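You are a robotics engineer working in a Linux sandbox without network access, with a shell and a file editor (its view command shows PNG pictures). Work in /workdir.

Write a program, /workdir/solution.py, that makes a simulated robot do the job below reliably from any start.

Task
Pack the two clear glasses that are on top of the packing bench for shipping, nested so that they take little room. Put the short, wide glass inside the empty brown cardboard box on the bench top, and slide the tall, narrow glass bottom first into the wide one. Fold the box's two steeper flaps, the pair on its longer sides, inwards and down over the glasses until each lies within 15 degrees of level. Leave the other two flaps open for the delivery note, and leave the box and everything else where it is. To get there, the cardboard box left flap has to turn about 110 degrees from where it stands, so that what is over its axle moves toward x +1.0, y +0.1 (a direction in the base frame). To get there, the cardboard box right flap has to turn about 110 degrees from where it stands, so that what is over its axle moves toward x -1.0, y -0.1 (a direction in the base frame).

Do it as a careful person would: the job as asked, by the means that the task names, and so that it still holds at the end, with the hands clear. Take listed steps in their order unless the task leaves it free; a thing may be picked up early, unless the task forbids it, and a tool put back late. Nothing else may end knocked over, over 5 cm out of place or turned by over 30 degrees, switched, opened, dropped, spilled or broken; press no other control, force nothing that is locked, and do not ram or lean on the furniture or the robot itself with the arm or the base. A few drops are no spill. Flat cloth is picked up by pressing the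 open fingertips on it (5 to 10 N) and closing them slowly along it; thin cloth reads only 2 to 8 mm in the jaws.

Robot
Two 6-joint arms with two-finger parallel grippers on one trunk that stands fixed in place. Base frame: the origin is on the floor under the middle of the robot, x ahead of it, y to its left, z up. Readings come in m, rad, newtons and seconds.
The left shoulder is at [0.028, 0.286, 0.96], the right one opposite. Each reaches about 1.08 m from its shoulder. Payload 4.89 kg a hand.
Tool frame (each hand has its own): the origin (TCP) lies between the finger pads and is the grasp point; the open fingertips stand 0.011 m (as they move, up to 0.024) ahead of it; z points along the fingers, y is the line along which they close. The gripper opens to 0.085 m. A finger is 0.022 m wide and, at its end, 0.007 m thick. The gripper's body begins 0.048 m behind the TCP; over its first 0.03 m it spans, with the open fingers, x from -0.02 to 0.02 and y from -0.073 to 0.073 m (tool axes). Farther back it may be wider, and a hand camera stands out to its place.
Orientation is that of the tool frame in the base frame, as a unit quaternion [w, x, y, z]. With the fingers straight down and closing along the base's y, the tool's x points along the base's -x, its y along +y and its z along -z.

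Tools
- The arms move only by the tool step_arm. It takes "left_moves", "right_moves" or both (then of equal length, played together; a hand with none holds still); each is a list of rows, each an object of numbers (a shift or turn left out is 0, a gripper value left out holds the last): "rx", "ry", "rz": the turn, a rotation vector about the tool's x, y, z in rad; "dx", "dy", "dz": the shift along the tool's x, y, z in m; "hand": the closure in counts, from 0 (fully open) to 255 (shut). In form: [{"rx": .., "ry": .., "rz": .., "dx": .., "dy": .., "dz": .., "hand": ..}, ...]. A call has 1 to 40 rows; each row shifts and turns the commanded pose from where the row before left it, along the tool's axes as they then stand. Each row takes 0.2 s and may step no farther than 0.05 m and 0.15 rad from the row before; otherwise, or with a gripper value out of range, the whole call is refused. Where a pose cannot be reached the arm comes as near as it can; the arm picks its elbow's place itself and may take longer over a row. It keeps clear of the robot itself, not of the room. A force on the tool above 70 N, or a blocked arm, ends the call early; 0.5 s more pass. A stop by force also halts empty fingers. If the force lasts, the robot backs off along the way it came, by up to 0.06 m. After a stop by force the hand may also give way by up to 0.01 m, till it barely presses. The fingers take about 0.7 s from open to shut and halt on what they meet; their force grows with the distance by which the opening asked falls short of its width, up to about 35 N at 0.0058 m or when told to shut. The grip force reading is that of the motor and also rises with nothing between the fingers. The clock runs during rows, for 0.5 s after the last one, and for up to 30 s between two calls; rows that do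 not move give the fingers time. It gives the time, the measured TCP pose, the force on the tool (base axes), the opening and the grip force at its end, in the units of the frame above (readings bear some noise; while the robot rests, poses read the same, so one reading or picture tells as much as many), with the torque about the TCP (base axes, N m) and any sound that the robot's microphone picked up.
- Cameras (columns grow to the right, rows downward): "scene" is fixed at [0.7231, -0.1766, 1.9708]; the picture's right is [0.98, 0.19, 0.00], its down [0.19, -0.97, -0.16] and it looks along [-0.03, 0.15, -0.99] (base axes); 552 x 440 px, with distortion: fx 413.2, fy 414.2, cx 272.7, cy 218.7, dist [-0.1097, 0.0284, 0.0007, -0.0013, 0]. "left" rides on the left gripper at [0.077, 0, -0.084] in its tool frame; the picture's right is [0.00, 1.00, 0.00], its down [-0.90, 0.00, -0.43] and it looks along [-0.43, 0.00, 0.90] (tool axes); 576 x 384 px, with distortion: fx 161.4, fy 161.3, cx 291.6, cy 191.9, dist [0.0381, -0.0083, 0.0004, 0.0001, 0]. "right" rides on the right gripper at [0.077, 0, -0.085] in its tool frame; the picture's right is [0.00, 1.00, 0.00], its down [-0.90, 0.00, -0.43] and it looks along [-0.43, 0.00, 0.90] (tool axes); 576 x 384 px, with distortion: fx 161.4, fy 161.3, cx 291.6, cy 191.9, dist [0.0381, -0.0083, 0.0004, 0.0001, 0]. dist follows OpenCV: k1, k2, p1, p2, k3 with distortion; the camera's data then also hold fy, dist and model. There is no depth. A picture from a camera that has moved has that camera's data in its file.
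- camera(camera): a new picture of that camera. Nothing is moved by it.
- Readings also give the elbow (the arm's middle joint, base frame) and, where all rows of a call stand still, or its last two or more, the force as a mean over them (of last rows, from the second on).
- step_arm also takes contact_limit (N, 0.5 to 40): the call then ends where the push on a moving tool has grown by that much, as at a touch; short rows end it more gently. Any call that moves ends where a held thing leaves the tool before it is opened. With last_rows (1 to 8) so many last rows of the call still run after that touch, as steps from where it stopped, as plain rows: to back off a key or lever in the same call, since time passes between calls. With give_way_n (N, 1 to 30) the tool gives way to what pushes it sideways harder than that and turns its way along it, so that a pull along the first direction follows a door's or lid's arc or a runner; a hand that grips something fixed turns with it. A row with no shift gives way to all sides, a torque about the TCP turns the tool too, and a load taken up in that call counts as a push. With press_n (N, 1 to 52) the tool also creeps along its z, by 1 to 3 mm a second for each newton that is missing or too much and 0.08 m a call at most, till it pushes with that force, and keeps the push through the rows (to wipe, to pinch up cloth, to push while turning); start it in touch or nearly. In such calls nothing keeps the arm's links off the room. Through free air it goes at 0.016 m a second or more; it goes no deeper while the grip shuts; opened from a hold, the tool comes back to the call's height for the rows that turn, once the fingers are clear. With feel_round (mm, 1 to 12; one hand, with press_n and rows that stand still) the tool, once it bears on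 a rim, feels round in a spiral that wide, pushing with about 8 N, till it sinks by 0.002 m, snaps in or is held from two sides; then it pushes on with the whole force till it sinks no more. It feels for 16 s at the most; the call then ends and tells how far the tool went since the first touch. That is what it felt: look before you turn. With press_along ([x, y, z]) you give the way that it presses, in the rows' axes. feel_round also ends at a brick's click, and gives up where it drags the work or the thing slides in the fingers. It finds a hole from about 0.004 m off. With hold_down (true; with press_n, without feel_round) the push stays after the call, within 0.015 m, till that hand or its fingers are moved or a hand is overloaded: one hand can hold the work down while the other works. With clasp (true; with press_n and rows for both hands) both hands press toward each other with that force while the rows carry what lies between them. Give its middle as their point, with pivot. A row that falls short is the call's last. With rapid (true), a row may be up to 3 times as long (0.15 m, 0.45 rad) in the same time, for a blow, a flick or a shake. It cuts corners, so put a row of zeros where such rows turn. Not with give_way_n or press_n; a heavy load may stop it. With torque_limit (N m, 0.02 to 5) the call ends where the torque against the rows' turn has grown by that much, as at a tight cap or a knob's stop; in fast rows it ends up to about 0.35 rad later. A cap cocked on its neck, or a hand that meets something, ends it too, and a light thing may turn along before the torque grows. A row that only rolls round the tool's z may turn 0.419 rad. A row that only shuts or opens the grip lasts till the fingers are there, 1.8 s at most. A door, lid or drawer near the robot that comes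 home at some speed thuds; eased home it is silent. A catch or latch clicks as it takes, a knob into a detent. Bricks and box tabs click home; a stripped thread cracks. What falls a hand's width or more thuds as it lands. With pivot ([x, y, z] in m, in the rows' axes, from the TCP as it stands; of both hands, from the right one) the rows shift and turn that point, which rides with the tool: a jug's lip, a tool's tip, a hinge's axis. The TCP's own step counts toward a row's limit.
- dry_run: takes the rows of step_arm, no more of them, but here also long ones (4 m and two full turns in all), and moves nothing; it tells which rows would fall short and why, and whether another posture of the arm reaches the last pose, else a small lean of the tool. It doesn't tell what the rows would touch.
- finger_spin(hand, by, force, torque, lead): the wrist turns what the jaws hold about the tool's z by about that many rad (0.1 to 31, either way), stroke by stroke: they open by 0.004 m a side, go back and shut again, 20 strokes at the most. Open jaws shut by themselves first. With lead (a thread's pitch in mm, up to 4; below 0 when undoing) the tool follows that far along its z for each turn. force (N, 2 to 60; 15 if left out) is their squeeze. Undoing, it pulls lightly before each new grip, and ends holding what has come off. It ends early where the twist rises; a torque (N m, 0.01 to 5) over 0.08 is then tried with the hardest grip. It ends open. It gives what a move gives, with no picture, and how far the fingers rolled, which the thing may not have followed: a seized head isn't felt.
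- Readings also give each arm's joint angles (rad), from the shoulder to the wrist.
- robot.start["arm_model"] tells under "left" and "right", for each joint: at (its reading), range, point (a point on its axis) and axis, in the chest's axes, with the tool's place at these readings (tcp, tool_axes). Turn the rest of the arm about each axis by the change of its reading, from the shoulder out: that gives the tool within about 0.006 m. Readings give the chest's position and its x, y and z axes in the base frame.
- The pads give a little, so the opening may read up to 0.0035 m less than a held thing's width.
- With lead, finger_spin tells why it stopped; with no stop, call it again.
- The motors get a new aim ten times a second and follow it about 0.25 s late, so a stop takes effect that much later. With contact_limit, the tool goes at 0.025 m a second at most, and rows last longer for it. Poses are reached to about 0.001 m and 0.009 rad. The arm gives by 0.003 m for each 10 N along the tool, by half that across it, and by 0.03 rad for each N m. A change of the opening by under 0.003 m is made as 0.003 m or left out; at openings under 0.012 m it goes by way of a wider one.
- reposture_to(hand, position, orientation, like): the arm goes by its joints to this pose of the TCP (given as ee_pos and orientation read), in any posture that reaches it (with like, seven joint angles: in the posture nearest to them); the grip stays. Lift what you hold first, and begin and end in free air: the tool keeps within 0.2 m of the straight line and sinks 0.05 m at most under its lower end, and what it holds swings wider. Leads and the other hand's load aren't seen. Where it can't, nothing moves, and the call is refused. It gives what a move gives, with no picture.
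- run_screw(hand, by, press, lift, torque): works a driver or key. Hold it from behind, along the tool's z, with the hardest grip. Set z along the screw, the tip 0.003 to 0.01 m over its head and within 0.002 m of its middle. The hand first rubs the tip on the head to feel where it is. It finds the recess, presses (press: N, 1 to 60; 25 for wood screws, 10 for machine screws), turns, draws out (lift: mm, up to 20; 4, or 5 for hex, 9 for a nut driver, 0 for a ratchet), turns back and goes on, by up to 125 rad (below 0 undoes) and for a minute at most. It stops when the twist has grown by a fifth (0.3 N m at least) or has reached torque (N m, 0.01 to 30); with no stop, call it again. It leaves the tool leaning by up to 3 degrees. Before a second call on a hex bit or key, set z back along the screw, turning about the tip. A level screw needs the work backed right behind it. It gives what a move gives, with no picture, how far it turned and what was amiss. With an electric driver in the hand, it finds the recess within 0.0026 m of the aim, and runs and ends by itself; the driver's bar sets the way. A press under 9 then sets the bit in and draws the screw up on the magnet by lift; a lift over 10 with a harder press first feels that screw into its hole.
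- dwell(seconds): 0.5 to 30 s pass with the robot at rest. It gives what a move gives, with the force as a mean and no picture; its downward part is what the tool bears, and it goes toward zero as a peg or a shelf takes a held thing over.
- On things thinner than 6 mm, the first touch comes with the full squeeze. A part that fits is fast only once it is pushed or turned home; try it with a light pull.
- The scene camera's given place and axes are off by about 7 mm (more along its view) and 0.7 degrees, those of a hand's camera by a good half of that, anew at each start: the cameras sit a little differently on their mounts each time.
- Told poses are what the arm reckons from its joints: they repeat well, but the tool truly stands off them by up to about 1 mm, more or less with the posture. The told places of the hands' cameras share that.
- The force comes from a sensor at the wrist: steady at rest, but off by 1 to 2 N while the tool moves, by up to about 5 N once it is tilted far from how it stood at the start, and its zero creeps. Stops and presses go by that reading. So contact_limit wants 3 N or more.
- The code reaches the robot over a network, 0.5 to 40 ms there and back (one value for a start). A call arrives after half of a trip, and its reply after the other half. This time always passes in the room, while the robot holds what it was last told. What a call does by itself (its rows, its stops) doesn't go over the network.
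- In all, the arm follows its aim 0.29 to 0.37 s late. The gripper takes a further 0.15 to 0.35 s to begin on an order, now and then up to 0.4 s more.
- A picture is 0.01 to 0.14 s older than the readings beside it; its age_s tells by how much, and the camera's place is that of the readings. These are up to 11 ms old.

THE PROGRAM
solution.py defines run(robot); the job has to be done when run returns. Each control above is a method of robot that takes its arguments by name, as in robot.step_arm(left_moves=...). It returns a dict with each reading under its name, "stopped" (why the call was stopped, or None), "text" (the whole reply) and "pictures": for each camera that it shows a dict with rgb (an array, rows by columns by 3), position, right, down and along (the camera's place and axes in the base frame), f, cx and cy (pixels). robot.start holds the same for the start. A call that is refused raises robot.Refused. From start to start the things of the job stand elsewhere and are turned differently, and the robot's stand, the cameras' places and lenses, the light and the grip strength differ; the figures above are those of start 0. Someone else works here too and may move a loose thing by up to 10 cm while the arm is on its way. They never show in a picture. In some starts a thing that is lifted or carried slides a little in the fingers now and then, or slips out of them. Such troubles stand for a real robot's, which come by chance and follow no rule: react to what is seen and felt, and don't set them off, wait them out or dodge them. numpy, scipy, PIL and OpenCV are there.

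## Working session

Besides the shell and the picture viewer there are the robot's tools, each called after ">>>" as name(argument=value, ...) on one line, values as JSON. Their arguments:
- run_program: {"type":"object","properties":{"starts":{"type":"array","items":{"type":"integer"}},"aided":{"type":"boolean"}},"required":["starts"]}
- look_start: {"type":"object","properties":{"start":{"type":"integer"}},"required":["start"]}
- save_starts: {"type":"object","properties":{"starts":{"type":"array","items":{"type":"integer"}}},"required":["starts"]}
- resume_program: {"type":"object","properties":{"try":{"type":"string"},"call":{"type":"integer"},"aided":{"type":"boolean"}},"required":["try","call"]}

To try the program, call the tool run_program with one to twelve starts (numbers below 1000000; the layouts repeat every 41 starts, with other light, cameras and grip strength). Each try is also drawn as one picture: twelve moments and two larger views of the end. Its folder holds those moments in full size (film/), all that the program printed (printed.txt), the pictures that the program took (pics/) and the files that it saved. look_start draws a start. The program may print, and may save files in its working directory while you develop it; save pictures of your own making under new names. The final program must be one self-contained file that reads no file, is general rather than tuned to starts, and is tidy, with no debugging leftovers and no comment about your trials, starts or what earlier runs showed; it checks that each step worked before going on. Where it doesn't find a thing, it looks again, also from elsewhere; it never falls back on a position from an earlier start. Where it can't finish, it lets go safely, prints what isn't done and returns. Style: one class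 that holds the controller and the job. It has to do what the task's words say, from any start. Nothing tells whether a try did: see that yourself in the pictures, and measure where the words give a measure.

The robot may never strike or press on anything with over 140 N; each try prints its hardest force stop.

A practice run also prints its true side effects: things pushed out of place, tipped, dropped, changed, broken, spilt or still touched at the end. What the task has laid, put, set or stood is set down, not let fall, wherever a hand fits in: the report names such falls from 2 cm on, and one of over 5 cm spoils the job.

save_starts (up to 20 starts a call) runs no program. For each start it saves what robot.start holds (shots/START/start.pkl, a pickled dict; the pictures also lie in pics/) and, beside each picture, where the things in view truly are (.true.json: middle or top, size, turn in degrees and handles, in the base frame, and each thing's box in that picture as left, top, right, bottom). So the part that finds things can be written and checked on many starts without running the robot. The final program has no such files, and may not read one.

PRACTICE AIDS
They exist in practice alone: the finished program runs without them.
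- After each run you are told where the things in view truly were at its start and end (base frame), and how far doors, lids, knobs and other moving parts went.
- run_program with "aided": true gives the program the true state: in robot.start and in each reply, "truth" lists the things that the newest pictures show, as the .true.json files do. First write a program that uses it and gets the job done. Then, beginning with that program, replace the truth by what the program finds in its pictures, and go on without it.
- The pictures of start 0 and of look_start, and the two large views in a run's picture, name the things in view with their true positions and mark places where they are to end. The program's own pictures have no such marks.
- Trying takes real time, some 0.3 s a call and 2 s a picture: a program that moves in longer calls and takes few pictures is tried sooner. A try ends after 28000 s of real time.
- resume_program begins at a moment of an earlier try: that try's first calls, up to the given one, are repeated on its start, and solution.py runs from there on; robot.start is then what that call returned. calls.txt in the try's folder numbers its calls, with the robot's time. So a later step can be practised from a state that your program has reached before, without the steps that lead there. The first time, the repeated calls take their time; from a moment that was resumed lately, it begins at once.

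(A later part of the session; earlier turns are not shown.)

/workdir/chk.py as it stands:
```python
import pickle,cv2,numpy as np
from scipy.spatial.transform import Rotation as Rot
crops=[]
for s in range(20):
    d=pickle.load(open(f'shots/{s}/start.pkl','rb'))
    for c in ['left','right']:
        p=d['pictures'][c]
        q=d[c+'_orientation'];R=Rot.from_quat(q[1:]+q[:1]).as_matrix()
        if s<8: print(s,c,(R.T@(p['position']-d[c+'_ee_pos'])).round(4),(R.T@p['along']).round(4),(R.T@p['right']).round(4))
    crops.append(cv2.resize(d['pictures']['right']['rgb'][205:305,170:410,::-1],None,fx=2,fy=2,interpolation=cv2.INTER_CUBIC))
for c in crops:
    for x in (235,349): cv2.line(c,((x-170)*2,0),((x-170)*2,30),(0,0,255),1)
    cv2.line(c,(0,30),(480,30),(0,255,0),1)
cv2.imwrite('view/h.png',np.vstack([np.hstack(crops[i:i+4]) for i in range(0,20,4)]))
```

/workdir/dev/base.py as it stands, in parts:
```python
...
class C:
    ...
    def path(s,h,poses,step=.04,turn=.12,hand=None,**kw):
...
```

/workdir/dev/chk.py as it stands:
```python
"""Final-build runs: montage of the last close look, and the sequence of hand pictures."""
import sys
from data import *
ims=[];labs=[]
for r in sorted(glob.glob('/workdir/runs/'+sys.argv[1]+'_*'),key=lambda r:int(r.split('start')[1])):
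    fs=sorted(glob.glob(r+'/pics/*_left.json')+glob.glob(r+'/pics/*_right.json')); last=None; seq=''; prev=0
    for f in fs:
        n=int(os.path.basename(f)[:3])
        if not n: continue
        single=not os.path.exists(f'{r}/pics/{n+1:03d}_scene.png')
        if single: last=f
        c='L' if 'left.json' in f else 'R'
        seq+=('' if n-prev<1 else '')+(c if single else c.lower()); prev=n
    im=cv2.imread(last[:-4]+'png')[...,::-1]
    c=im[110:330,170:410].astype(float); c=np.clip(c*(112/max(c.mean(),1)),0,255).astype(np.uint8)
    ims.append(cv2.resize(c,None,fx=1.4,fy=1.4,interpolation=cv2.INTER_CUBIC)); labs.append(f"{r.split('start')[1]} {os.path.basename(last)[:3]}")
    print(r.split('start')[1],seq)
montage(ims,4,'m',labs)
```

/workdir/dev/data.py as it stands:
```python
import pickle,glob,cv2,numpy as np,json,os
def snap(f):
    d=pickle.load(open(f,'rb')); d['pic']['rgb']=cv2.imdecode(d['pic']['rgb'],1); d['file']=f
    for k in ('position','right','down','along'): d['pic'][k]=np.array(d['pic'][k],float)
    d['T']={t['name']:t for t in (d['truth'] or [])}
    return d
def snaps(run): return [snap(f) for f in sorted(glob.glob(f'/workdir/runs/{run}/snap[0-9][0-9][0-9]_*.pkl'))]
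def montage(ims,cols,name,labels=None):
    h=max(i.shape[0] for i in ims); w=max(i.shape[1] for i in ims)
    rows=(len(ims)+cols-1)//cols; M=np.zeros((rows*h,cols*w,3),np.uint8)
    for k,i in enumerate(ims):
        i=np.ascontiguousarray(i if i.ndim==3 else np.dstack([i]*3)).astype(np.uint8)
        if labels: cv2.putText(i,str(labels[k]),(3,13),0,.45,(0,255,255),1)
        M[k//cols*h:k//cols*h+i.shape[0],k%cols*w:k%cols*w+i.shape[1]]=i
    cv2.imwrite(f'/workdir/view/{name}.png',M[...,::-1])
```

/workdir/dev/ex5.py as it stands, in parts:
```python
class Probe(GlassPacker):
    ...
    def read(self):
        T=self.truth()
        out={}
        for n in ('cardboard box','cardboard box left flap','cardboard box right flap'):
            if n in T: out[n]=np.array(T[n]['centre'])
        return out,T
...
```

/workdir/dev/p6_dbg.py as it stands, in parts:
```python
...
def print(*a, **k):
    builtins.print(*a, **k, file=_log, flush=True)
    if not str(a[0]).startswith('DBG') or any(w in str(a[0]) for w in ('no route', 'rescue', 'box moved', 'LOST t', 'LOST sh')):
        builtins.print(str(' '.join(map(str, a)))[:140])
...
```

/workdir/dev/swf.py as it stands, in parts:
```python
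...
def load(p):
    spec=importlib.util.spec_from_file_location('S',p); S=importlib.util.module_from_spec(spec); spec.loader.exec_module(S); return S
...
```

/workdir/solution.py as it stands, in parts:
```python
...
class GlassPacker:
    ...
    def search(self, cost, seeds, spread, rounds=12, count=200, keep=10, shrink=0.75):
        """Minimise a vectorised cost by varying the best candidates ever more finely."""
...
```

View /workdir/view/m.png

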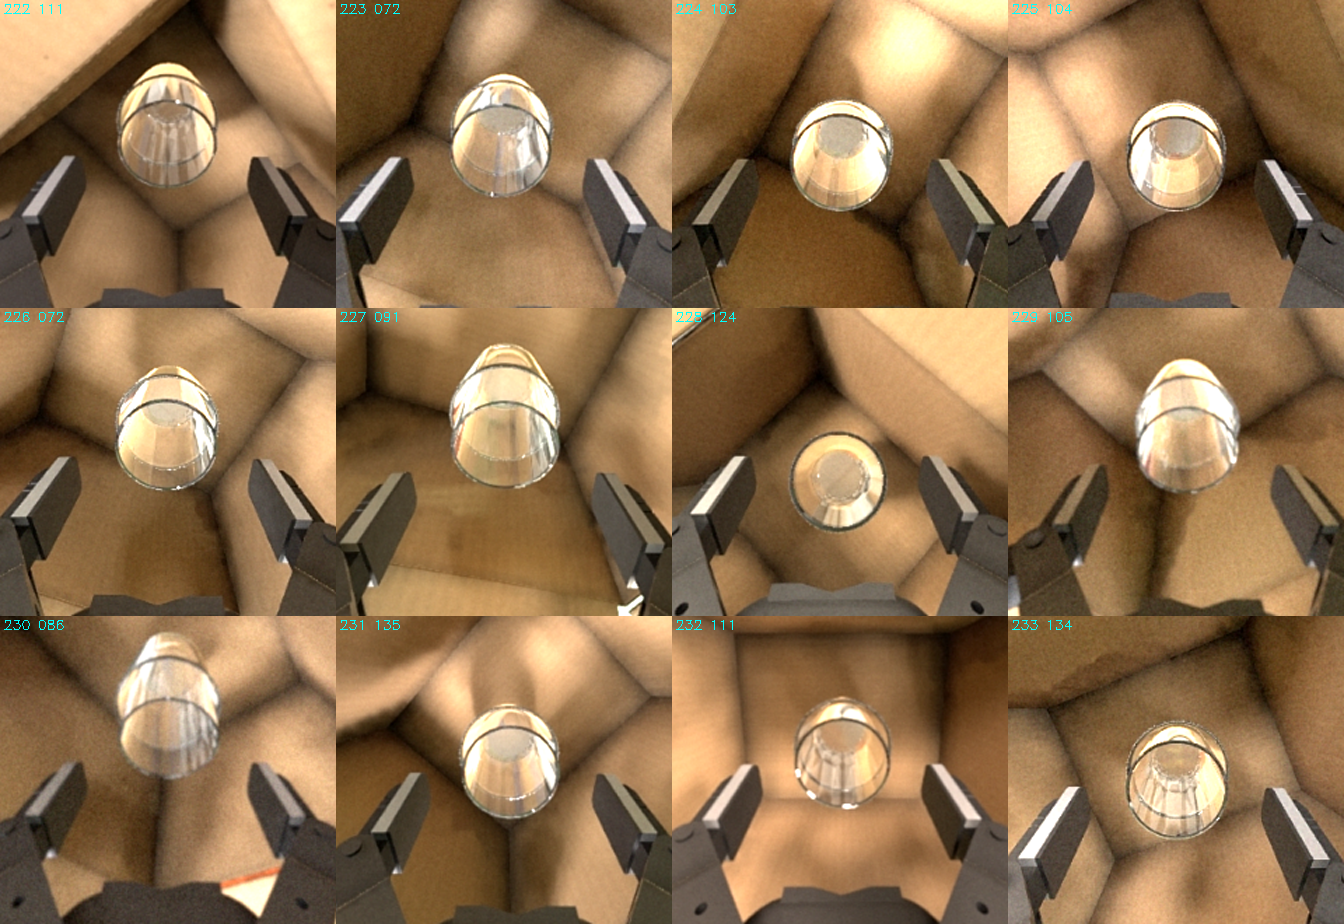

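```bash
cd /workdir/dev; cat seq.py; python3 - <<'EOF'
from data import *
def hand(r): return [f for f in sorted(glob.glob(f'/workdir/runs/{r}/pics/*.png')) if 'scene' not in f and '000_' not in f]
A=hand('043_start224')[:8]; B=hand('043_start228'); B=B[12:26]
fs=A+B
ims=[cv2.resize(cv2.imread(f)[...,::-1][40:360,110:470],None,fx=.68,fy=.68,interpolation=cv2.INTER_AREA) for f in fs]
ims=[np.clip(i*(112/i.mean()),0,255) for i in ims]
montage(ims,6,'m',[f.split('start')[1][:3]+' '+os.path.basename(f)[:5] for f in fs])
EOF
```

```text
import sys
from data import *
r=sys.argv[1]; lo,hi=int(sys.argv[2]),int(sys.argv[3]); name=sys.argv[4]
fs=sorted(glob.glob(f'/workdir/runs/{r}/pics/*_left.png')+glob.glob(f'/workdir/runs/{r}/pics/*_right.png'))
fs=[f for f in fs if lo<=int(os.path.basename(f)[:3])<=hi]
ims=[cv2.resize(cv2.imread(f)[40:360,120:460,::-1],None,fx=.75,fy=.75,interpolation=cv2.INTER_AREA) for f in fs]
montage(ims,6,name,[os.path.basename(f)[:5]+' z%.2f'%json.load(open(f[:-3]+'json'))['position'][2] for f in fs])
```

View /workdir/view/m.png

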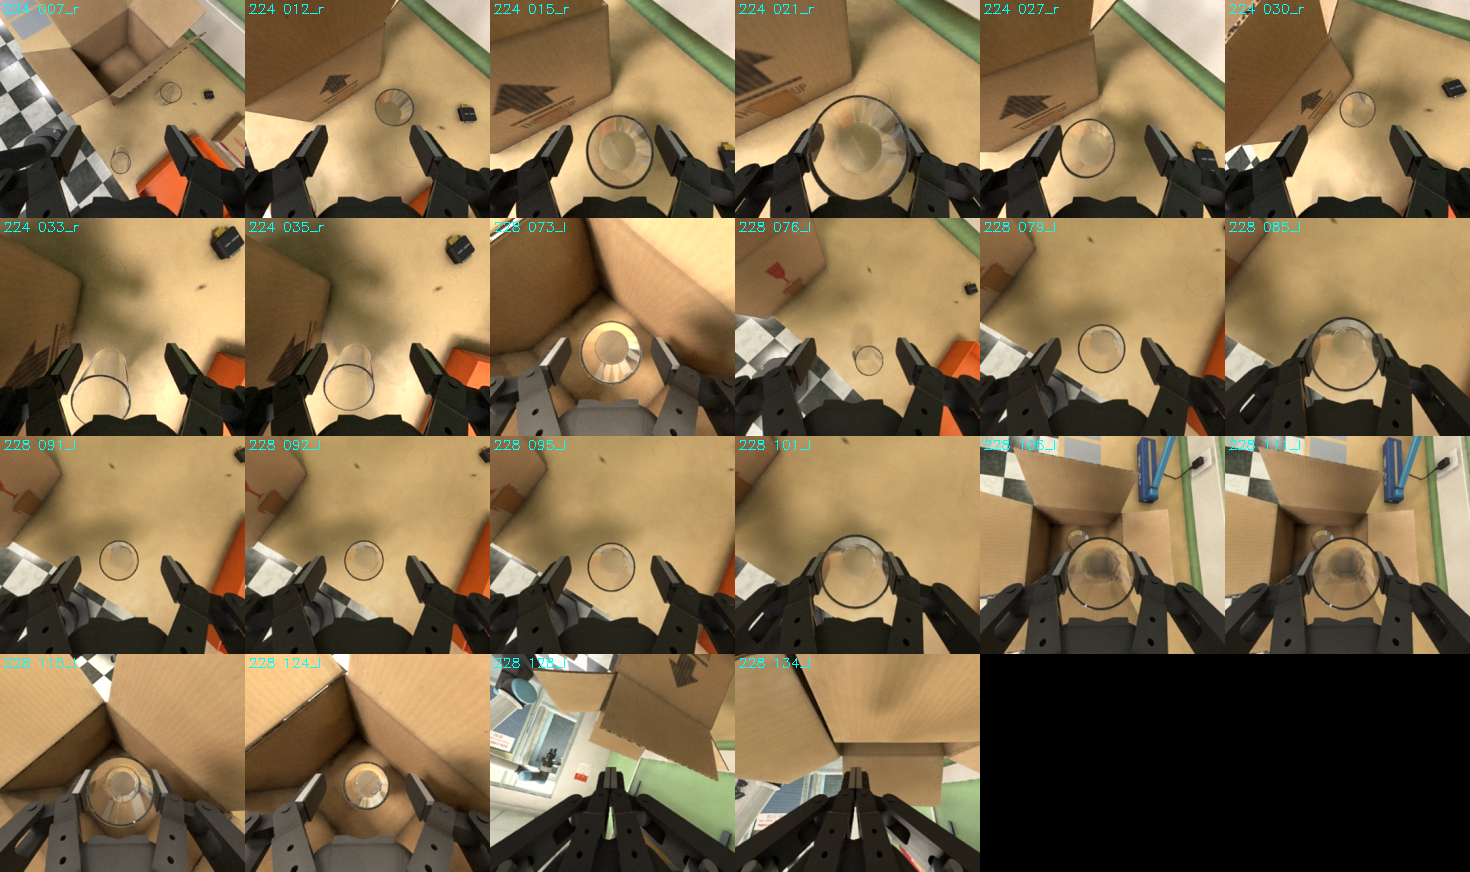

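```bash
cd /workdir/dev; ls ../runs/043_start228/pics/*scene.png | tail -9 | xargs -n1 basename | tr '\n' ' '; python3 - <<'EOF'
from data import *
r='/workdir/runs/043_start228/'
ims=[];labs=[]
for n in ('077','129'):
    p=json.load(open(r+f'pics/{n}_scene.json')); d=np.array([.71,.18,.92])-p['position']; z=d@p['along']
    x,y=int(p['cx']+p['f']*(d@p['right'])/z),int(p['cy']+p['f']*(d@p['down'])/z)
    c=cv2.imread(r+f'pics/{n}_scene.png')[...,::-1][y-45:y+45,x-45:x+45].astype(float)
    ims.append(cv2.resize(np.clip(c*120/c.mean(),0,255),None,fx=4,fy=4,interpolation=cv2.INTER_CUBIC)); labs.append(n)
for n in ('073','124'):
    c=cv2.imread(r+f'pics/{n}_left.png')[...,::-1][170:300,225:355].astype(float)
    ims.append(cv2.resize(np.clip(c*120/c.mean(),0,255),(360,360),interpolation=cv2.INTER_CUBIC)); labs.append(n)
montage(ims,4,'m',labs)
EOF
```

```text
077_scene.png 093_scene.png 107_scene.png 112_scene.png 116_scene.png 129_scene.png 135_scene.png 140_scene.png 145_scene.png 
```

View /workdir/view/m.png

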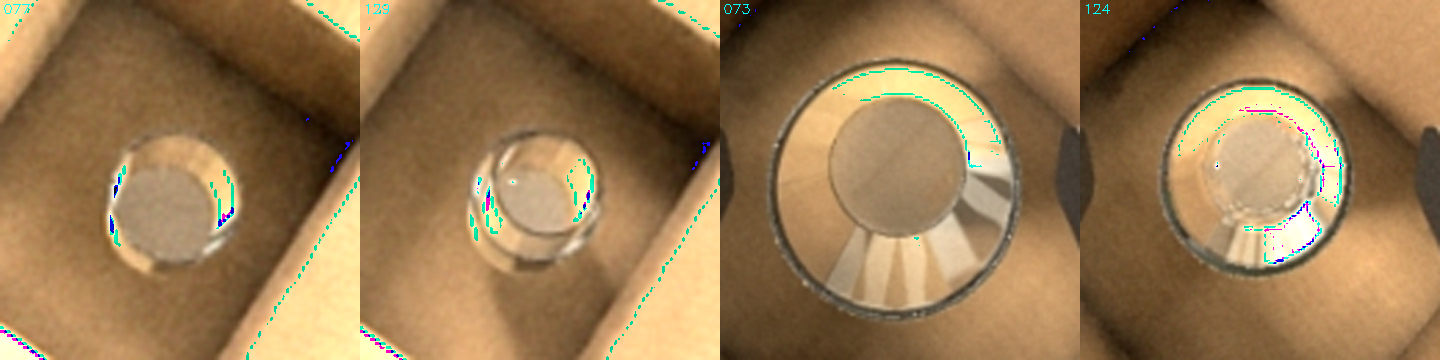

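```bash
cd /workdir; python3 - <<'EOF'
import re,ast
s=open('solution.py').read(); t=ast.parse(s)
names=[n.id for x in t.body if isinstance(x,ast.Assign) for y in x.targets for n in ast.walk(y) if isinstance(n,ast.Name)]
names+=[n.name for n in ast.walk(t) if isinstance(n,ast.FunctionDef)]+[a.asname or a.name for x in t.body if isinstance(x,(ast.Import,ast.ImportFrom)) for a in x.names]
print('unused',[n for n in names if len(re.findall(r'\b'+n+r'\b',s))<2])
print([l.strip() for l in s.split('\n') if re.search(r'print\(|open\(|truth|pickle|DBG',l)])
print([l.split('#',1)[1].strip() for l in s.split('\n') if '#' in l and '----' not in l])
EOF
md5sum solution.py
```

```text
unused ['__init__']
['print("Done: the glasses are nested in the box and both steep flaps lie level.")', 'print(f"Stopped because {trouble}. Not done: {\', \'.join(steps)}.")']
['The right arm (the left one is its mirror image); lengths in m, joints in rad.', 'the force in N that counts as a touch', "Balls fill the hand and the arm: how many are in the shut pads and fingers, and the arm's radii.", "A hand's camera in tool axes, as designed.", "A picture with its camera's pose and lens, and the balls that filled the arms when it was taken.", 'The least scores of an outline: where the thing is expected, and where it may be anywhere.', "Where to look from: the hand, its x and y from the box, and its camera's heading.", 'The room.', "a glass is carried no nearer to the bench's front edge than this, where it can be", 'x and z of its lower front edge', 'they stand beyond this x and y, up to this z', 'The box: u runs across the hinges of the steep flaps, v along them.', "Heel and sole are the rings (radius, height) that a glass's bottom shows from above and aside.", "How a glass sits in the hand: the fingers'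 tilt when it is upright, and its foot in tool axes.", 'tilted beyond this, the hand fits under a flap but sees poorly', "Grips for a lying glass, as tilt and share of its height, and the hand's lean round its axis.", 'a grip tilted less than this can stand the glass up', "keep the glass upright, and back from the bench's edge", 'Readings are noisy, so the aim only leans towards them unless the arm fell behind.', "the other's rim must not pass for it"]
7bdc0d1e2ad63c9905d7eed8eea04621  solution.py
```

>>> run_program(starts=[398,399,400,401,402,403,404,405,406,407,408,409])

```text
start 398: the program ran to its end; ended at 166 s after 80 calls; force stops 0; side effects: none; picture: runs/044_start398/film.png
truly, at the start (base frame, m): tea glass middle [0.939, -0.184, 0.866], turned 110.0 degrees; cardboard box middle [0.748, 0.113, 0.906], turned -72.0 degrees; drinking glass middle [0.969, -0.075, 0.879], turned -18.0 degrees; cardboard box left flap middle [0.708, 0.234, 1.048], turned to 25.0 degrees (shut -90.0, open 60.0); cardboard box right flap middle [0.788, -0.008, 1.048], turned to 25.0 degrees (shut -90.0, open 60.0); cardboard box front flap middle [0.582, 0.059, 1.027], turned to 60.0 degrees (shut -90.0, open 60.0)
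truly, at the end (base frame, m): cardboard box middle [0.748, 0.113, 0.906], turned -72.0 degrees; cardboard box left flap middle [0.735, 0.152, 0.993], turned to -89.9 degrees (shut -90.0, open 60.0); cardboard box right flap middle [0.761, 0.074, 0.995], turned to -87.8 degrees (shut -90.0, open 60.0)
truly, parts that move: cardboard box left flap turns from -90 (shut) to 60 (open) degrees: 25 at the start, -89.9 to 25 on the way, -89.9 at the end; cardboard box right flap turns from -90 (shut) to 60 (open) degrees: 25 at the start, -87.8 to 25.1 on the way, -87.8 at the end; cardboard box front flap turns from -90 (shut) to 60 (open) degrees: 60 at the start, 60 to 60 on the way, 60 at the end; cardboard box back flap turns from -90 (shut) to 60 (open) degrees: 60 at the start, 60 to 60 on the way, 60 at the end; hire remotes drawer slides from 0 (shut) to 312 (open) mm: 0 at the start, 0 to 0 on the way, 0 at the end; brackets drawer slides from 0 (shut) to 312 (open) mm: 0 at the start, 0 to 0 on the way, 0 at the end
Done: the glasses are nested in the box and both steep flaps lie level.

start 399: the program ran to its end; ended at 213 s after 128 calls; force stops 0; side effects: none; picture: runs/044_start399/film.png
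truly, at the start (base frame, m): tea glass middle [1.019, -0.321, 0.866], turned -52.0 degrees; cardboard box middle [0.89, 0.058, 0.906], turned -72.0 degrees; drinking glass middle [0.824, -0.175, 0.879], turned 120.0 degrees; cardboard box left flap middle [0.85, 0.179, 1.048], turned to 25.0 degrees (shut -90.0, open 60.0); cardboard box right flap middle [0.93, -0.063, 1.048], turned to 25.0 degrees (shut -90.0, open 60.0)
truly, at the end (base frame, m): cardboard box middle [0.89, 0.058, 0.906], turned -72.0 degrees; cardboard box left flap middle [0.877, 0.097, 0.993], turned to -90.0 degrees (shut -90.0, open 60.0); cardboard box right flap middle [0.903, 0.019, 0.995], turned to -87.9 degrees (shut -90.0, open 60.0)
truly, parts that move: cardboard box left flap turns from -90 (shut) to 60 (open) degrees: 25 at the start, -90 to 25.1 on the way, -90 at the end; cardboard box right flap turns from -90 (shut) to 60 (open) degrees: 25 at the start, -87.9 to 25.1 on the way, -87.9 at the end; cardboard box front flap turns from -90 (shut) to 60 (open) degrees: 60 at the start, 60 to 60 on the way, 60 at the end; cardboard box back flap turns from -90 (shut) to 60 (open) degrees: 60 at the start, 60 to 60 on the way, 60 at the end; hire remotes drawer slides from 0 (shut) to 312 (open) mm: 0 at the start, 0 to 0 on the way, 0 at the end; brackets drawer slides from 0 (shut) to 312 (open) mm: 0 at the start, 0 to 0 on the way, 0 at the end
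Done: the glasses are nested in the box and both steep flaps lie level.

start 400: the program ran to its end; ended at 206 s after 108 calls; force stops 0; side effects: none; picture: runs/044_start400/film.png
truly, at the start (base frame, m): tea glass middle [0.888, -0.024, 0.866], turned 1.0 degrees; cardboard box middle [0.747, 0.195, 0.906], turned -113.0 degrees; drinking glass middle [0.648, -0.238, 0.879], turned -76.0 degrees; cardboard box left flap middle [0.797, 0.313, 1.048], turned to 25.0 degrees (shut -90.0, open 60.0); cardboard box right flap middle [0.697, 0.077, 1.048], turned to 25.0 degrees (shut -90.0, open 60.0); cardboard box front flap middle [0.587, 0.263, 1.027], turned to 60.0 degrees (shut -90.0, open 60.0)
truly, at the end (base frame, m): cardboard box middle [0.747, 0.195, 0.906], turned -113.0 degrees; cardboard box left flap middle [0.763, 0.233, 0.995], turned to -87.9 degrees (shut -90.0, open 60.0); cardboard box right flap middle [0.731, 0.157, 0.993], turned to -90.0 degrees (shut -90.0, open 60.0); cardboard box front flap middle [0.587, 0.263, 1.027], turned to 60.0 degrees (shut -90.0, open 60.0)
truly, parts that move: cardboard box left flap turns from -90 (shut) to 60 (open) degrees: 25 at the start, -87.9 to 25.1 on the way, -87.9 at the end; cardboard box right flap turns from -90 (shut) to 60 (open) degrees: 25 at the start, -90 to 25.1 on the way, -90 at the end; cardboard box front flap turns from -90 (shut) to 60 (open) degrees: 60 at the start, 60 to 60 on the way, 60 at the end; cardboard box back flap turns from -90 (shut) to 60 (open) degrees: 60 at the start, 60 to 60 on the way, 60 at the end; brackets drawer slides from 0 (shut) to 312 (open) mm: 0 at the start, 0 to 0 on the way, 0 at the end; hire remotes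 drawer slides from 0 (shut) to 312 (open) mm: 0 at the start, 0 to 0 on the way, 0 at the end; bag sealer arm turns from 36 (shut) to 0 (open) degrees: 36 at the start, 36 to 36 on the way, 36 at the end; packing tape drawer slides from 0 (shut) to 312 (open) mm: 0 at the start, 0 to 0 on the way, 0 at the end
Done: the glasses are nested in the box and both steep flaps lie level.

start 401: the program ran to its end; ended at 261 s after 142 calls; force stops 0; side effects: none; picture: runs/044_start401/film.png
truly, at the start (base frame, m): tea glass middle [0.97, -0.15, 0.866], turned -118.0 degrees; cardboard box middle [0.966, 0.062, 0.906], turned -110.0 degrees; drinking glass middle [0.816, -0.374, 0.879], turned 23.0 degrees; cardboard box left flap middle [1.009, 0.182, 1.048], turned to 25.0 degrees (shut -90.0, open 60.0); cardboard box right flap middle [0.923, -0.058, 1.048], turned to 25.0 degrees (shut -90.0, open 60.0); cardboard box front flap middle [0.802, 0.121, 1.027], turned to 60.0 degrees (shut -90.0, open 60.0)
truly, at the end (base frame, m): cardboard box middle [0.966, 0.062, 0.906], turned -110.0 degrees; cardboard box left flap middle [0.98, 0.101, 0.995], turned to -87.9 degrees (shut -90.0, open 60.0); cardboard box right flap middle [0.952, 0.023, 0.993], turned to -90.0 degrees (shut -90.0, open 60.0)
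truly, parts that move: cardboard box left flap turns from -90 (shut) to 60 (open) degrees: 25 at the start, -87.9 to 25.1 on the way, -87.9 at the end; cardboard box right flap turns from -90 (shut) to 60 (open) degrees: 25 at the start, -90 to 25.1 on the way, -90 at the end; cardboard box front flap turns from -90 (shut) to 60 (open) degrees: 60 at the start, 60 to 60 on the way, 60 at the end; cardboard box back flap turns from -90 (shut) to 60 (open) degrees: 60 at the start, 60 to 60 on the way, 60 at the end; hire remotes drawer slides from 0 (shut) to 312 (open) mm: 0 at the start, 0 to 0 on the way, 0 at the end; brackets drawer slides from 0 (shut) to 312 (open) mm: 0 at the start, 0 to 0 on the way, 0 at the end; bag sealer arm turns from 36 (shut) to 0 (open) degrees: 36 at the start, 36 to 36 on the way, 36 at the end
Done: the glasses are nested in the box and both steep flaps lie level.

start 402: the program ran to its end; ended at 242 s after 134 calls; force stops 0; side effects: none; picture: runs/044_start402/film.png
truly, at the start (base frame, m): tea glass middle [1.013, -0.123, 0.866], turned 28.0 degrees; cardboard box middle [0.881, 0.098, 0.906], turned -165.0 degrees; drinking glass middle [0.99, -0.304, 0.879], turned -10.0 degrees; cardboard box left flap middle [1.004, 0.131, 1.048], turned to 25.0 degrees (shut -90.0, open 60.0); cardboard box right flap middle [0.758, 0.065, 1.048], turned to 25.0 degrees (shut -90.0, open 60.0)
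truly, at the end (base frame, m): cardboard box middle [0.881, 0.098, 0.906], turned -165.0 degrees; cardboard box left flap middle [0.921, 0.109, 0.995], turned to -87.3 degrees (shut -90.0, open 60.0); cardboard box right flap middle [0.841, 0.087, 0.993], turned to -89.6 degrees (shut -90.0, open 60.0)
truly, parts that move: cardboard box left flap turns from -90 (shut) to 60 (open) degrees: 25 at the start, -87.3 to 25.1 on the way, -87.3 at the end; cardboard box right flap turns from -90 (shut) to 60 (open) degrees: 25 at the start, -89.6 to 25.1 on the way, -89.6 at the end; cardboard box back flap turns from -90 (shut) to 60 (open) degrees: 60 at the start, 60 to 60 on the way, 60 at the end; cardboard box front flap turns from -90 (shut) to 60 (open) degrees: 60 at the start, 60 to 60 on the way, 60 at the end; brackets drawer slides from 0 (shut) to 312 (open) mm: 0 at the start, 0 to 0 on the way, 0 at the end; hire remotes drawer slides from 0 (shut) to 312 (open) mm: 0 at the start, 0 to 0 on the way, 0 at the end; bag sealer arm turns from 36 (shut) to 0 (open) degrees: 36 at the start, 36 to 36 on the way, 36 at the end
Done: the glasses are nested in the box and both steep flaps lie level.

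start 403: the program ran to its end; ended at 268 s after 148 calls; force stops 0; side effects: none; picture: runs/044_start403/film.png
truly, at the start (base frame, m): tea glass middle [0.914, -0.302, 0.866], turned 85.0 degrees; cardboard box middle [0.864, 0.111, 0.906], turned -135.0 degrees; drinking glass middle [0.774, -0.423, 0.879], turned 29.0 degrees; cardboard box left flap middle [0.955, 0.201, 1.048], turned to 25.0 degrees (shut -90.0, open 60.0); cardboard box right flap middle [0.773, 0.021, 1.048], turned to 25.0 degrees (shut -90.0, open 60.0)
truly, at the end (base frame, m): cardboard box middle [0.864, 0.111, 0.906], turned -135.0 degrees; cardboard box left flap middle [0.893, 0.14, 0.996], turned to -86.8 degrees (shut -90.0, open 60.0); cardboard box right flap middle [0.835, 0.082, 0.993], turned to -89.2 degrees (shut -90.0, open 60.0)
truly, parts that move: cardboard box left flap turns from -90 (shut) to 60 (open) degrees: 25 at the start, -86.8 to 25.1 on the way, -86.8 at the end; cardboard box right flap turns from -90 (shut) to 60 (open) degrees: 25 at the start, -89.2 to 25 on the way, -89.2 at the end; cardboard box back flap turns from -90 (shut) to 60 (open) degrees: 60 at the start, 60 to 60 on the way, 60 at the end; cardboard box front flap turns from -90 (shut) to 60 (open) degrees: 60 at the start, 60 to 60 on the way, 60 at the end; hire remotes drawer slides from 0 (shut) to 312 (open) mm: 0 at the start, 0 to 0 on the way, 0 at the end; brackets drawer slides from 0 (shut) to 312 (open) mm: 0 at the start, 0 to 0 on the way, 0 at the end; bag sealer arm turns from 36 (shut) to 0 (open) degrees: 36 at the start, 36 to 36 on the way, 36 at the end; label printer start button slides from 0 (shut) to 3 (open) mm: -0 at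 the start, -0 to -0 on the way, -0 at the end
Done: the glasses are nested in the box and both steep flaps lie level.

start 404: the program ran to its end; ended at 243 s after 133 calls; force stops 0; side effects: none; picture: runs/044_start404/film.png
truly, at the start (base frame, m): tea glass middle [0.923, -0.271, 0.866], turned -132.0 degrees; cardboard box middle [0.779, 0.228, 0.906], turned 84.0 degrees; drinking glass middle [0.914, -0.153, 0.879], turned -87.0 degrees; cardboard box left flap middle [0.765, 0.101, 1.048], turned to 25.0 degrees (shut -90.0, open 60.0); cardboard box right flap middle [0.793, 0.355, 1.048], turned to 25.0 degrees (shut -90.0, open 60.0); cardboard box back flap middle [0.606, 0.248, 1.027], turned to 60.0 degrees (shut -90.0, open 60.0)
truly, at the end (base frame, m): cardboard box middle [0.779, 0.228, 0.906], turned 84.0 degrees; cardboard box left flap middle [0.774, 0.187, 0.993], turned to -89.9 degrees (shut -90.0, open 60.0); cardboard box right flap middle [0.784, 0.269, 0.995], turned to -87.7 degrees (shut -90.0, open 60.0)
truly, parts that move: cardboard box left flap turns from -90 (shut) to 60 (open) degrees: 25 at the start, -89.9 to 25 on the way, -89.9 at the end; cardboard box right flap turns from -90 (shut) to 60 (open) degrees: 25 at the start, -87.7 to 25.1 on the way, -87.7 at the end; cardboard box back flap turns from -90 (shut) to 60 (open) degrees: 60 at the start, 60 to 60 on the way, 60 at the end; cardboard box front flap turns from -90 (shut) to 60 (open) degrees: 60 at the start, 60 to 60 on the way, 60 at the end; hire remotes drawer slides from 0 (shut) to 312 (open) mm: 0 at the start, 0 to 0 on the way, 0 at the end; brackets drawer slides from 0 (shut) to 312 (open) mm: 0 at the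 start, 0 to 0 on the way, 0 at the end; bag sealer arm turns from 36 (shut) to 0 (open) degrees: 36 at the start, 36 to 36 on the way, 36 at the end; label printer start button slides from 0 (shut) to 3 (open) mm: -0 at the start, -0 to -0 on the way, -0 at the end
Done: the glasses are nested in the box and both steep flaps lie level.

start 405: the program ran to its end; ended at 271 s after 153 calls; force stops 0; side effects: none; picture: runs/044_start405/film.png
truly, at the start (base frame, m): tea glass middle [0.882, -0.189, 0.866], turned -59.0 degrees; cardboard box middle [0.815, 0.01, 0.906], turned -103.0 degrees; drinking glass middle [0.674, -0.181, 0.879], turned 129.0 degrees; cardboard box left flap middle [0.844, 0.135, 1.048], turned to 25.0 degrees (shut -90.0, open 60.0); cardboard box right flap middle [0.786, -0.115, 1.048], turned to 25.0 degrees (shut -90.0, open 60.0); cardboard box front flap middle [0.645, 0.049, 1.027], turned to 60.0 degrees (shut -90.0, open 60.0)
truly, at the end (base frame, m): cardboard box middle [0.815, 0.01, 0.906], turned -103.0 degrees; cardboard box left flap middle [0.824, 0.05, 0.995], turned to -87.9 degrees (shut -90.0, open 60.0); cardboard box right flap middle [0.806, -0.03, 0.993], turned to -90.0 degrees (shut -90.0, open 60.0)
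truly, parts that move: cardboard box left flap turns from -90 (shut) to 60 (open) degrees: 25 at the start, -87.9 to 25.1 on the way, -87.9 at the end; cardboard box right flap turns from -90 (shut) to 60 (open) degrees: 25 at the start, -90 to 25.1 on the way, -90 at the end; cardboard box front flap turns from -90 (shut) to 60 (open) degrees: 60 at the start, 60 to 60 on the way, 60 at the end; cardboard box back flap turns from -90 (shut) to 60 (open) degrees: 60 at the start, 60 to 60 on the way, 60 at the end; brackets drawer slides from 0 (shut) to 312 (open) mm: 0 at the start, 0 to 0 on the way, 0 at the end; hire remotes drawer slides from 0 (shut) to 312 (open) mm: 0 at the start, 0 to 0 on the way, 0 at the end; bag sealer arm turns from 36 (shut) to 0 (open) degrees: 36 at the start, 36 to 36 on the way, 36 at the end; packing tape drawer slides from 0 (shut) to 312 (open) mm: 0 at the start, 0 to 0 on the way, 0 at the end
Done: the glasses are nested in the box and both steep flaps lie level.

start 406: the program ran to its end; ended at 192 s after 95 calls; force stops 0; side effects: glass broken; picture: runs/044_start406/film.png
truly, at the start (base frame, m): tea glass middle [0.913, -0.252, 0.866], turned 115.0 degrees; cardboard box middle [0.908, 0.002, 0.906], turned 96.0 degrees; drinking glass middle [0.655, 0.042, 0.879], turned 17.0 degrees; cardboard box left flap middle [0.921, -0.125, 1.048], turned to 25.0 degrees (shut -90.0, open 60.0); cardboard box right flap middle [0.895, 0.129, 1.048], turned to 25.0 degrees (shut -90.0, open 60.0); cardboard box back flap middle [0.735, -0.016, 1.027], turned to 60.0 degrees (shut -90.0, open 60.0)
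truly, at the end (base frame, m): tea glass middle [0.86, -0.022, 0.872], turned 115.0 degrees; cardboard box middle [0.905, 0.003, 0.906], turned 96.0 degrees; drinking glass middle [-2.683, 10.835, -59.954], turned -2.0 degrees; cardboard box left flap middle [0.918, -0.124, 1.048], turned to 24.6 degrees (shut -90.0, open 60.0); cardboard box right flap middle [0.891, 0.13, 1.048], turned to 25.1 degrees (shut -90.0, open 60.0)
truly, parts that move: cardboard box left flap turns from -90 (shut) to 60 (open) degrees: 25 at the start, 24.6 to 25 on the way, 24.6 at the end; cardboard box right flap turns from -90 (shut) to 60 (open) degrees: 25 at the start, 25 to 25.1 on the way, 25.1 at the end; cardboard box back flap turns from -90 (shut) to 60 (open) degrees: 60 at the start, 59.2 to 60 on the way, 59.2 at the end; cardboard box front flap turns from -90 (shut) to 60 (open) degrees: 60 at the start, 60 to 60 on the way, 60 at the end; hire remotes drawer slides from 0 (shut) to 312 (open) mm: 0 at the start, 0 to 0 on the way, 0 at the end; brackets drawer slides from 0 (shut) to 312 (open) mm: 0 at the start, 0 to 0 on the way, 0 at the end; bag sealer arm turns from 36 (shut) to 0 (open) degrees: 36 at the start, 36 to 36 on the way, 36 at the end
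Stopped because the tall narrow glass has fallen where no hand can take it. Not done: packing the glasses, folding the near flap, folding the far flap, moving the hands clear.

start 407: the program ran to its end; ended at 256 s after 141 calls; force stops 0; side effects: none; picture: runs/044_start407/film.png
truly, at the start (base frame, m): tea glass middle [0.974, -0.351, 0.866], turned -155.0 degrees; cardboard box middle [0.896, 0.024, 0.906], turned -102.0 degrees; drinking glass middle [0.827, -0.161, 0.879], turned 128.0 degrees; cardboard box left flap middle [0.923, 0.149, 1.048], turned to 25.0 degrees (shut -90.0, open 60.0); cardboard box right flap middle [0.869, -0.101, 1.048], turned to 25.0 degrees (shut -90.0, open 60.0); cardboard box front flap middle [0.725, 0.061, 1.027], turned to 60.0 degrees (shut -90.0, open 60.0)
truly, at the end (base frame, m): cardboard box middle [0.896, 0.024, 0.906], turned -102.0 degrees; cardboard box left flap middle [0.905, 0.064, 0.995], turned to -87.9 degrees (shut -90.0, open 60.0); cardboard box right flap middle [0.887, -0.016, 0.993], turned to -90.0 degrees (shut -90.0, open 60.0)
truly, parts that move: cardboard box left flap turns from -90 (shut) to 60 (open) degrees: 25 at the start, -87.9 to 25.1 on the way, -87.9 at the end; cardboard box right flap turns from -90 (shut) to 60 (open) degrees: 25 at the start, -90 to 25.1 on the way, -90 at the end; cardboard box front flap turns from -90 (shut) to 60 (open) degrees: 60 at the start, 60 to 60 on the way, 60 at the end; cardboard box back flap turns from -90 (shut) to 60 (open) degrees: 60 at the start, 60 to 60 on the way, 60 at the end; hire remotes drawer slides from 0 (shut) to 312 (open) mm: 0 at the start, 0 to 0 on the way, 0 at the end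; brackets drawer slides from 0 (shut) to 312 (open) mm: 0 at the start, 0 to 0 on the way, 0 at the end; bag sealer arm turns from 36 (shut) to 0 (open) degrees: 36 at the start, 36 to 36 on the way, 36 at the end
Done: the glasses are nested in the box and both steep flaps lie level.

start 408: the program ran to its end; ended at 155 s after 78 calls; force stops 0; side effects: none; picture: runs/044_start408/film.png
truly, at the start (base frame, m): tea glass middle [0.769, -0.342, 0.866], turned -177.0 degrees; cardboard box middle [0.762, -0.078, 0.906], turned -36.0 degrees; drinking glass middle [0.961, -0.393, 0.879], turned -37.0 degrees; cardboard box left flap middle [0.659, -0.002, 1.048], turned to 25.0 degrees (shut -90.0, open 60.0); cardboard box right flap middle [0.865, -0.154, 1.048], turned to 25.0 degrees (shut -90.0, open 60.0); cardboard box front flap middle [0.659, -0.218, 1.027], turned to 60.0 degrees (shut -90.0, open 60.0)
truly, at the end (base frame, m): tea glass middle [0.765, -0.087, 0.872], turned 25.0 degrees; cardboard box middle [0.762, -0.078, 0.906], turned -36.0 degrees; drinking glass middle [0.766, -0.086, 0.897], turned -149.0 degrees; cardboard box left flap middle [0.729, -0.054, 0.993], turned to -89.9 degrees (shut -90.0, open 60.0); cardboard box right flap middle [0.795, -0.102, 0.995], turned to -87.8 degrees (shut -90.0, open 60.0)
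truly, parts that move: cardboard box left flap turns from -90 (shut) to 60 (open) degrees: 25 at the start, -89.9 to 25 on the way, -89.9 at the end; cardboard box right flap turns from -90 (shut) to 60 (open) degrees: 25 at the start, -87.8 to 25.1 on the way, -87.8 at the end; cardboard box front flap turns from -90 (shut) to 60 (open) degrees: 60 at the start, 60 to 60 on the way, 60 at the end; cardboard box back flap turns from -90 (shut) to 60 (open) degrees: 60 at the start, 60 to 60 on the way, 60 at the end; hire remotes drawer slides from 0 (shut) to 312 (open) mm: 0 at the start, 0 to 0 on the way, 0 at the end; brackets drawer slides from 0 (shut) to 312 (open) mm: 0 at the start, 0 to 0 on the way, 0 at the end
Done: the glasses are nested in the box and both steep flaps lie level.

start 409: the program ran to its end; ended at 160 s after 80 calls; force stops 0; side effects: none; picture: runs/044_start409/film.png
truly, at the start (base frame, m): tea glass middle [0.997, -0.281, 0.866], turned -6.0 degrees; cardboard box middle [0.782, 0.109, 0.906], turned 18.0 degrees; drinking glass middle [0.85, -0.229, 0.879], turned -49.0 degrees; cardboard box left flap middle [0.661, 0.069, 1.048], turned to 25.0 degrees (shut -90.0, open 60.0); cardboard box right flap middle [0.903, 0.149, 1.048], turned to 25.0 degrees (shut -90.0, open 60.0)
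truly, at the end (base frame, m): cardboard box middle [0.782, 0.109, 0.906], turned 18.0 degrees; cardboard box left flap middle [0.743, 0.096, 0.993], turned to -89.6 degrees (shut -90.0, open 60.0); cardboard box right flap middle [0.821, 0.122, 0.995], turned to -87.3 degrees (shut -90.0, open 60.0)
truly, parts that move: cardboard box left flap turns from -90 (shut) to 60 (open) degrees: 25 at the start, -89.6 to 25.1 on the way, -89.6 at the end; cardboard box right flap turns from -90 (shut) to 60 (open) degrees: 25 at the start, -87.3 to 25.1 on the way, -87.3 at the end; cardboard box front flap turns from -90 (shut) to 60 (open) degrees: 60 at the start, 60 to 60 on the way, 60 at the end; cardboard box back flap turns from -90 (shut) to 60 (open) degrees: 60 at the start, 60 to 60 on the way, 60 at the end; hire remotes drawer slides from 0 (shut) to 312 (open) mm: 0 at the start, 0 to 0 on the way, 0 at the end; brackets drawer slides from 0 (shut) to 312 (open) mm: 0 at the start, 0 to 0 on the way, 0 at the end; bag sealer arm turns from 36 (shut) to 0 (open) degrees: 36 at the start, 36 to 36 on the way, 36 at the end
Done: the glasses are nested in the box and both steep flaps lie level.
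```

```bash
cd /workdir/dev; python3 chk.py 044; cp ../view/m.png ../view/m44.png; python3 seq.py 044_start406 28 100 m; sed -n 28,75p ../runs/044_start406/calls.txt | awk '{printf "%s:%s:%s ", $1,$2,substr($4,1,2)}'
```

```text
398 RrRRrrRrRRrrRrrrr
399 RrRRrrRRRRrrrRrRRRRrrRRrrRrrrr
400 RRRrRRrrRlLLllLlLLllLllll
401 RrRRrrRlLLllLRRRrrrrRlLLllLllll
402 RrRRrrRlLLllLrRRrrRlLLllLllll
403 RrRRrrRRrrRlLLlllLrRRrrRlLLllLllll
404 RrRRrrRlLLllLrRRrrRlLLllLllll
405 RRrRRrrRlLLllLLLLlllLlLLLlLLllLllll
406 RrRRRrRRrrRrrRRRRrRRRLLL
407 RrRRrrRlLLllllLrRRrrRlLLllLllll
408 RrRRrrRrRRrrRrrrr
409 RrRRrrRrRRrrRrrll
28:46.9:st 29:46.9:ca 30:48.5:st 31:51.3:st 32:53.5:st 33:54.5:dw 34:54.5:ca 35:56.5:st 36:57.5:dw 37:63.2:st 38:63.2:ca 39:63.3:ca 40:64.5:dw 41:67.8:st 42:67.8:ca 43:67.9:ca 44:69.1:dw 45:71.4:st 46:73.5:st 47:74.6:dw 48:75.8:st 49:77.6:st 50:77.6:ca 51:88.6:st 52:90.5:st 53:90.5:ca 54:90.6:ca 55:94.1:st 56:94.1:ca 57:94.2:ca 58:97.8:st 59:97.8:ca 60:99.4:st 61:102.2:st 62:104.3:st 63:105.3:dw 64:105.3:ca 65:107.2:st 66:108.3:dw 67:110.7:st 68:111.7:dw 69:113.3:st 70:114.9:st 71:115.0:ca 72:116.3:st 73:116.3:ca 74:117.5:st 75:117.6:ca 
```

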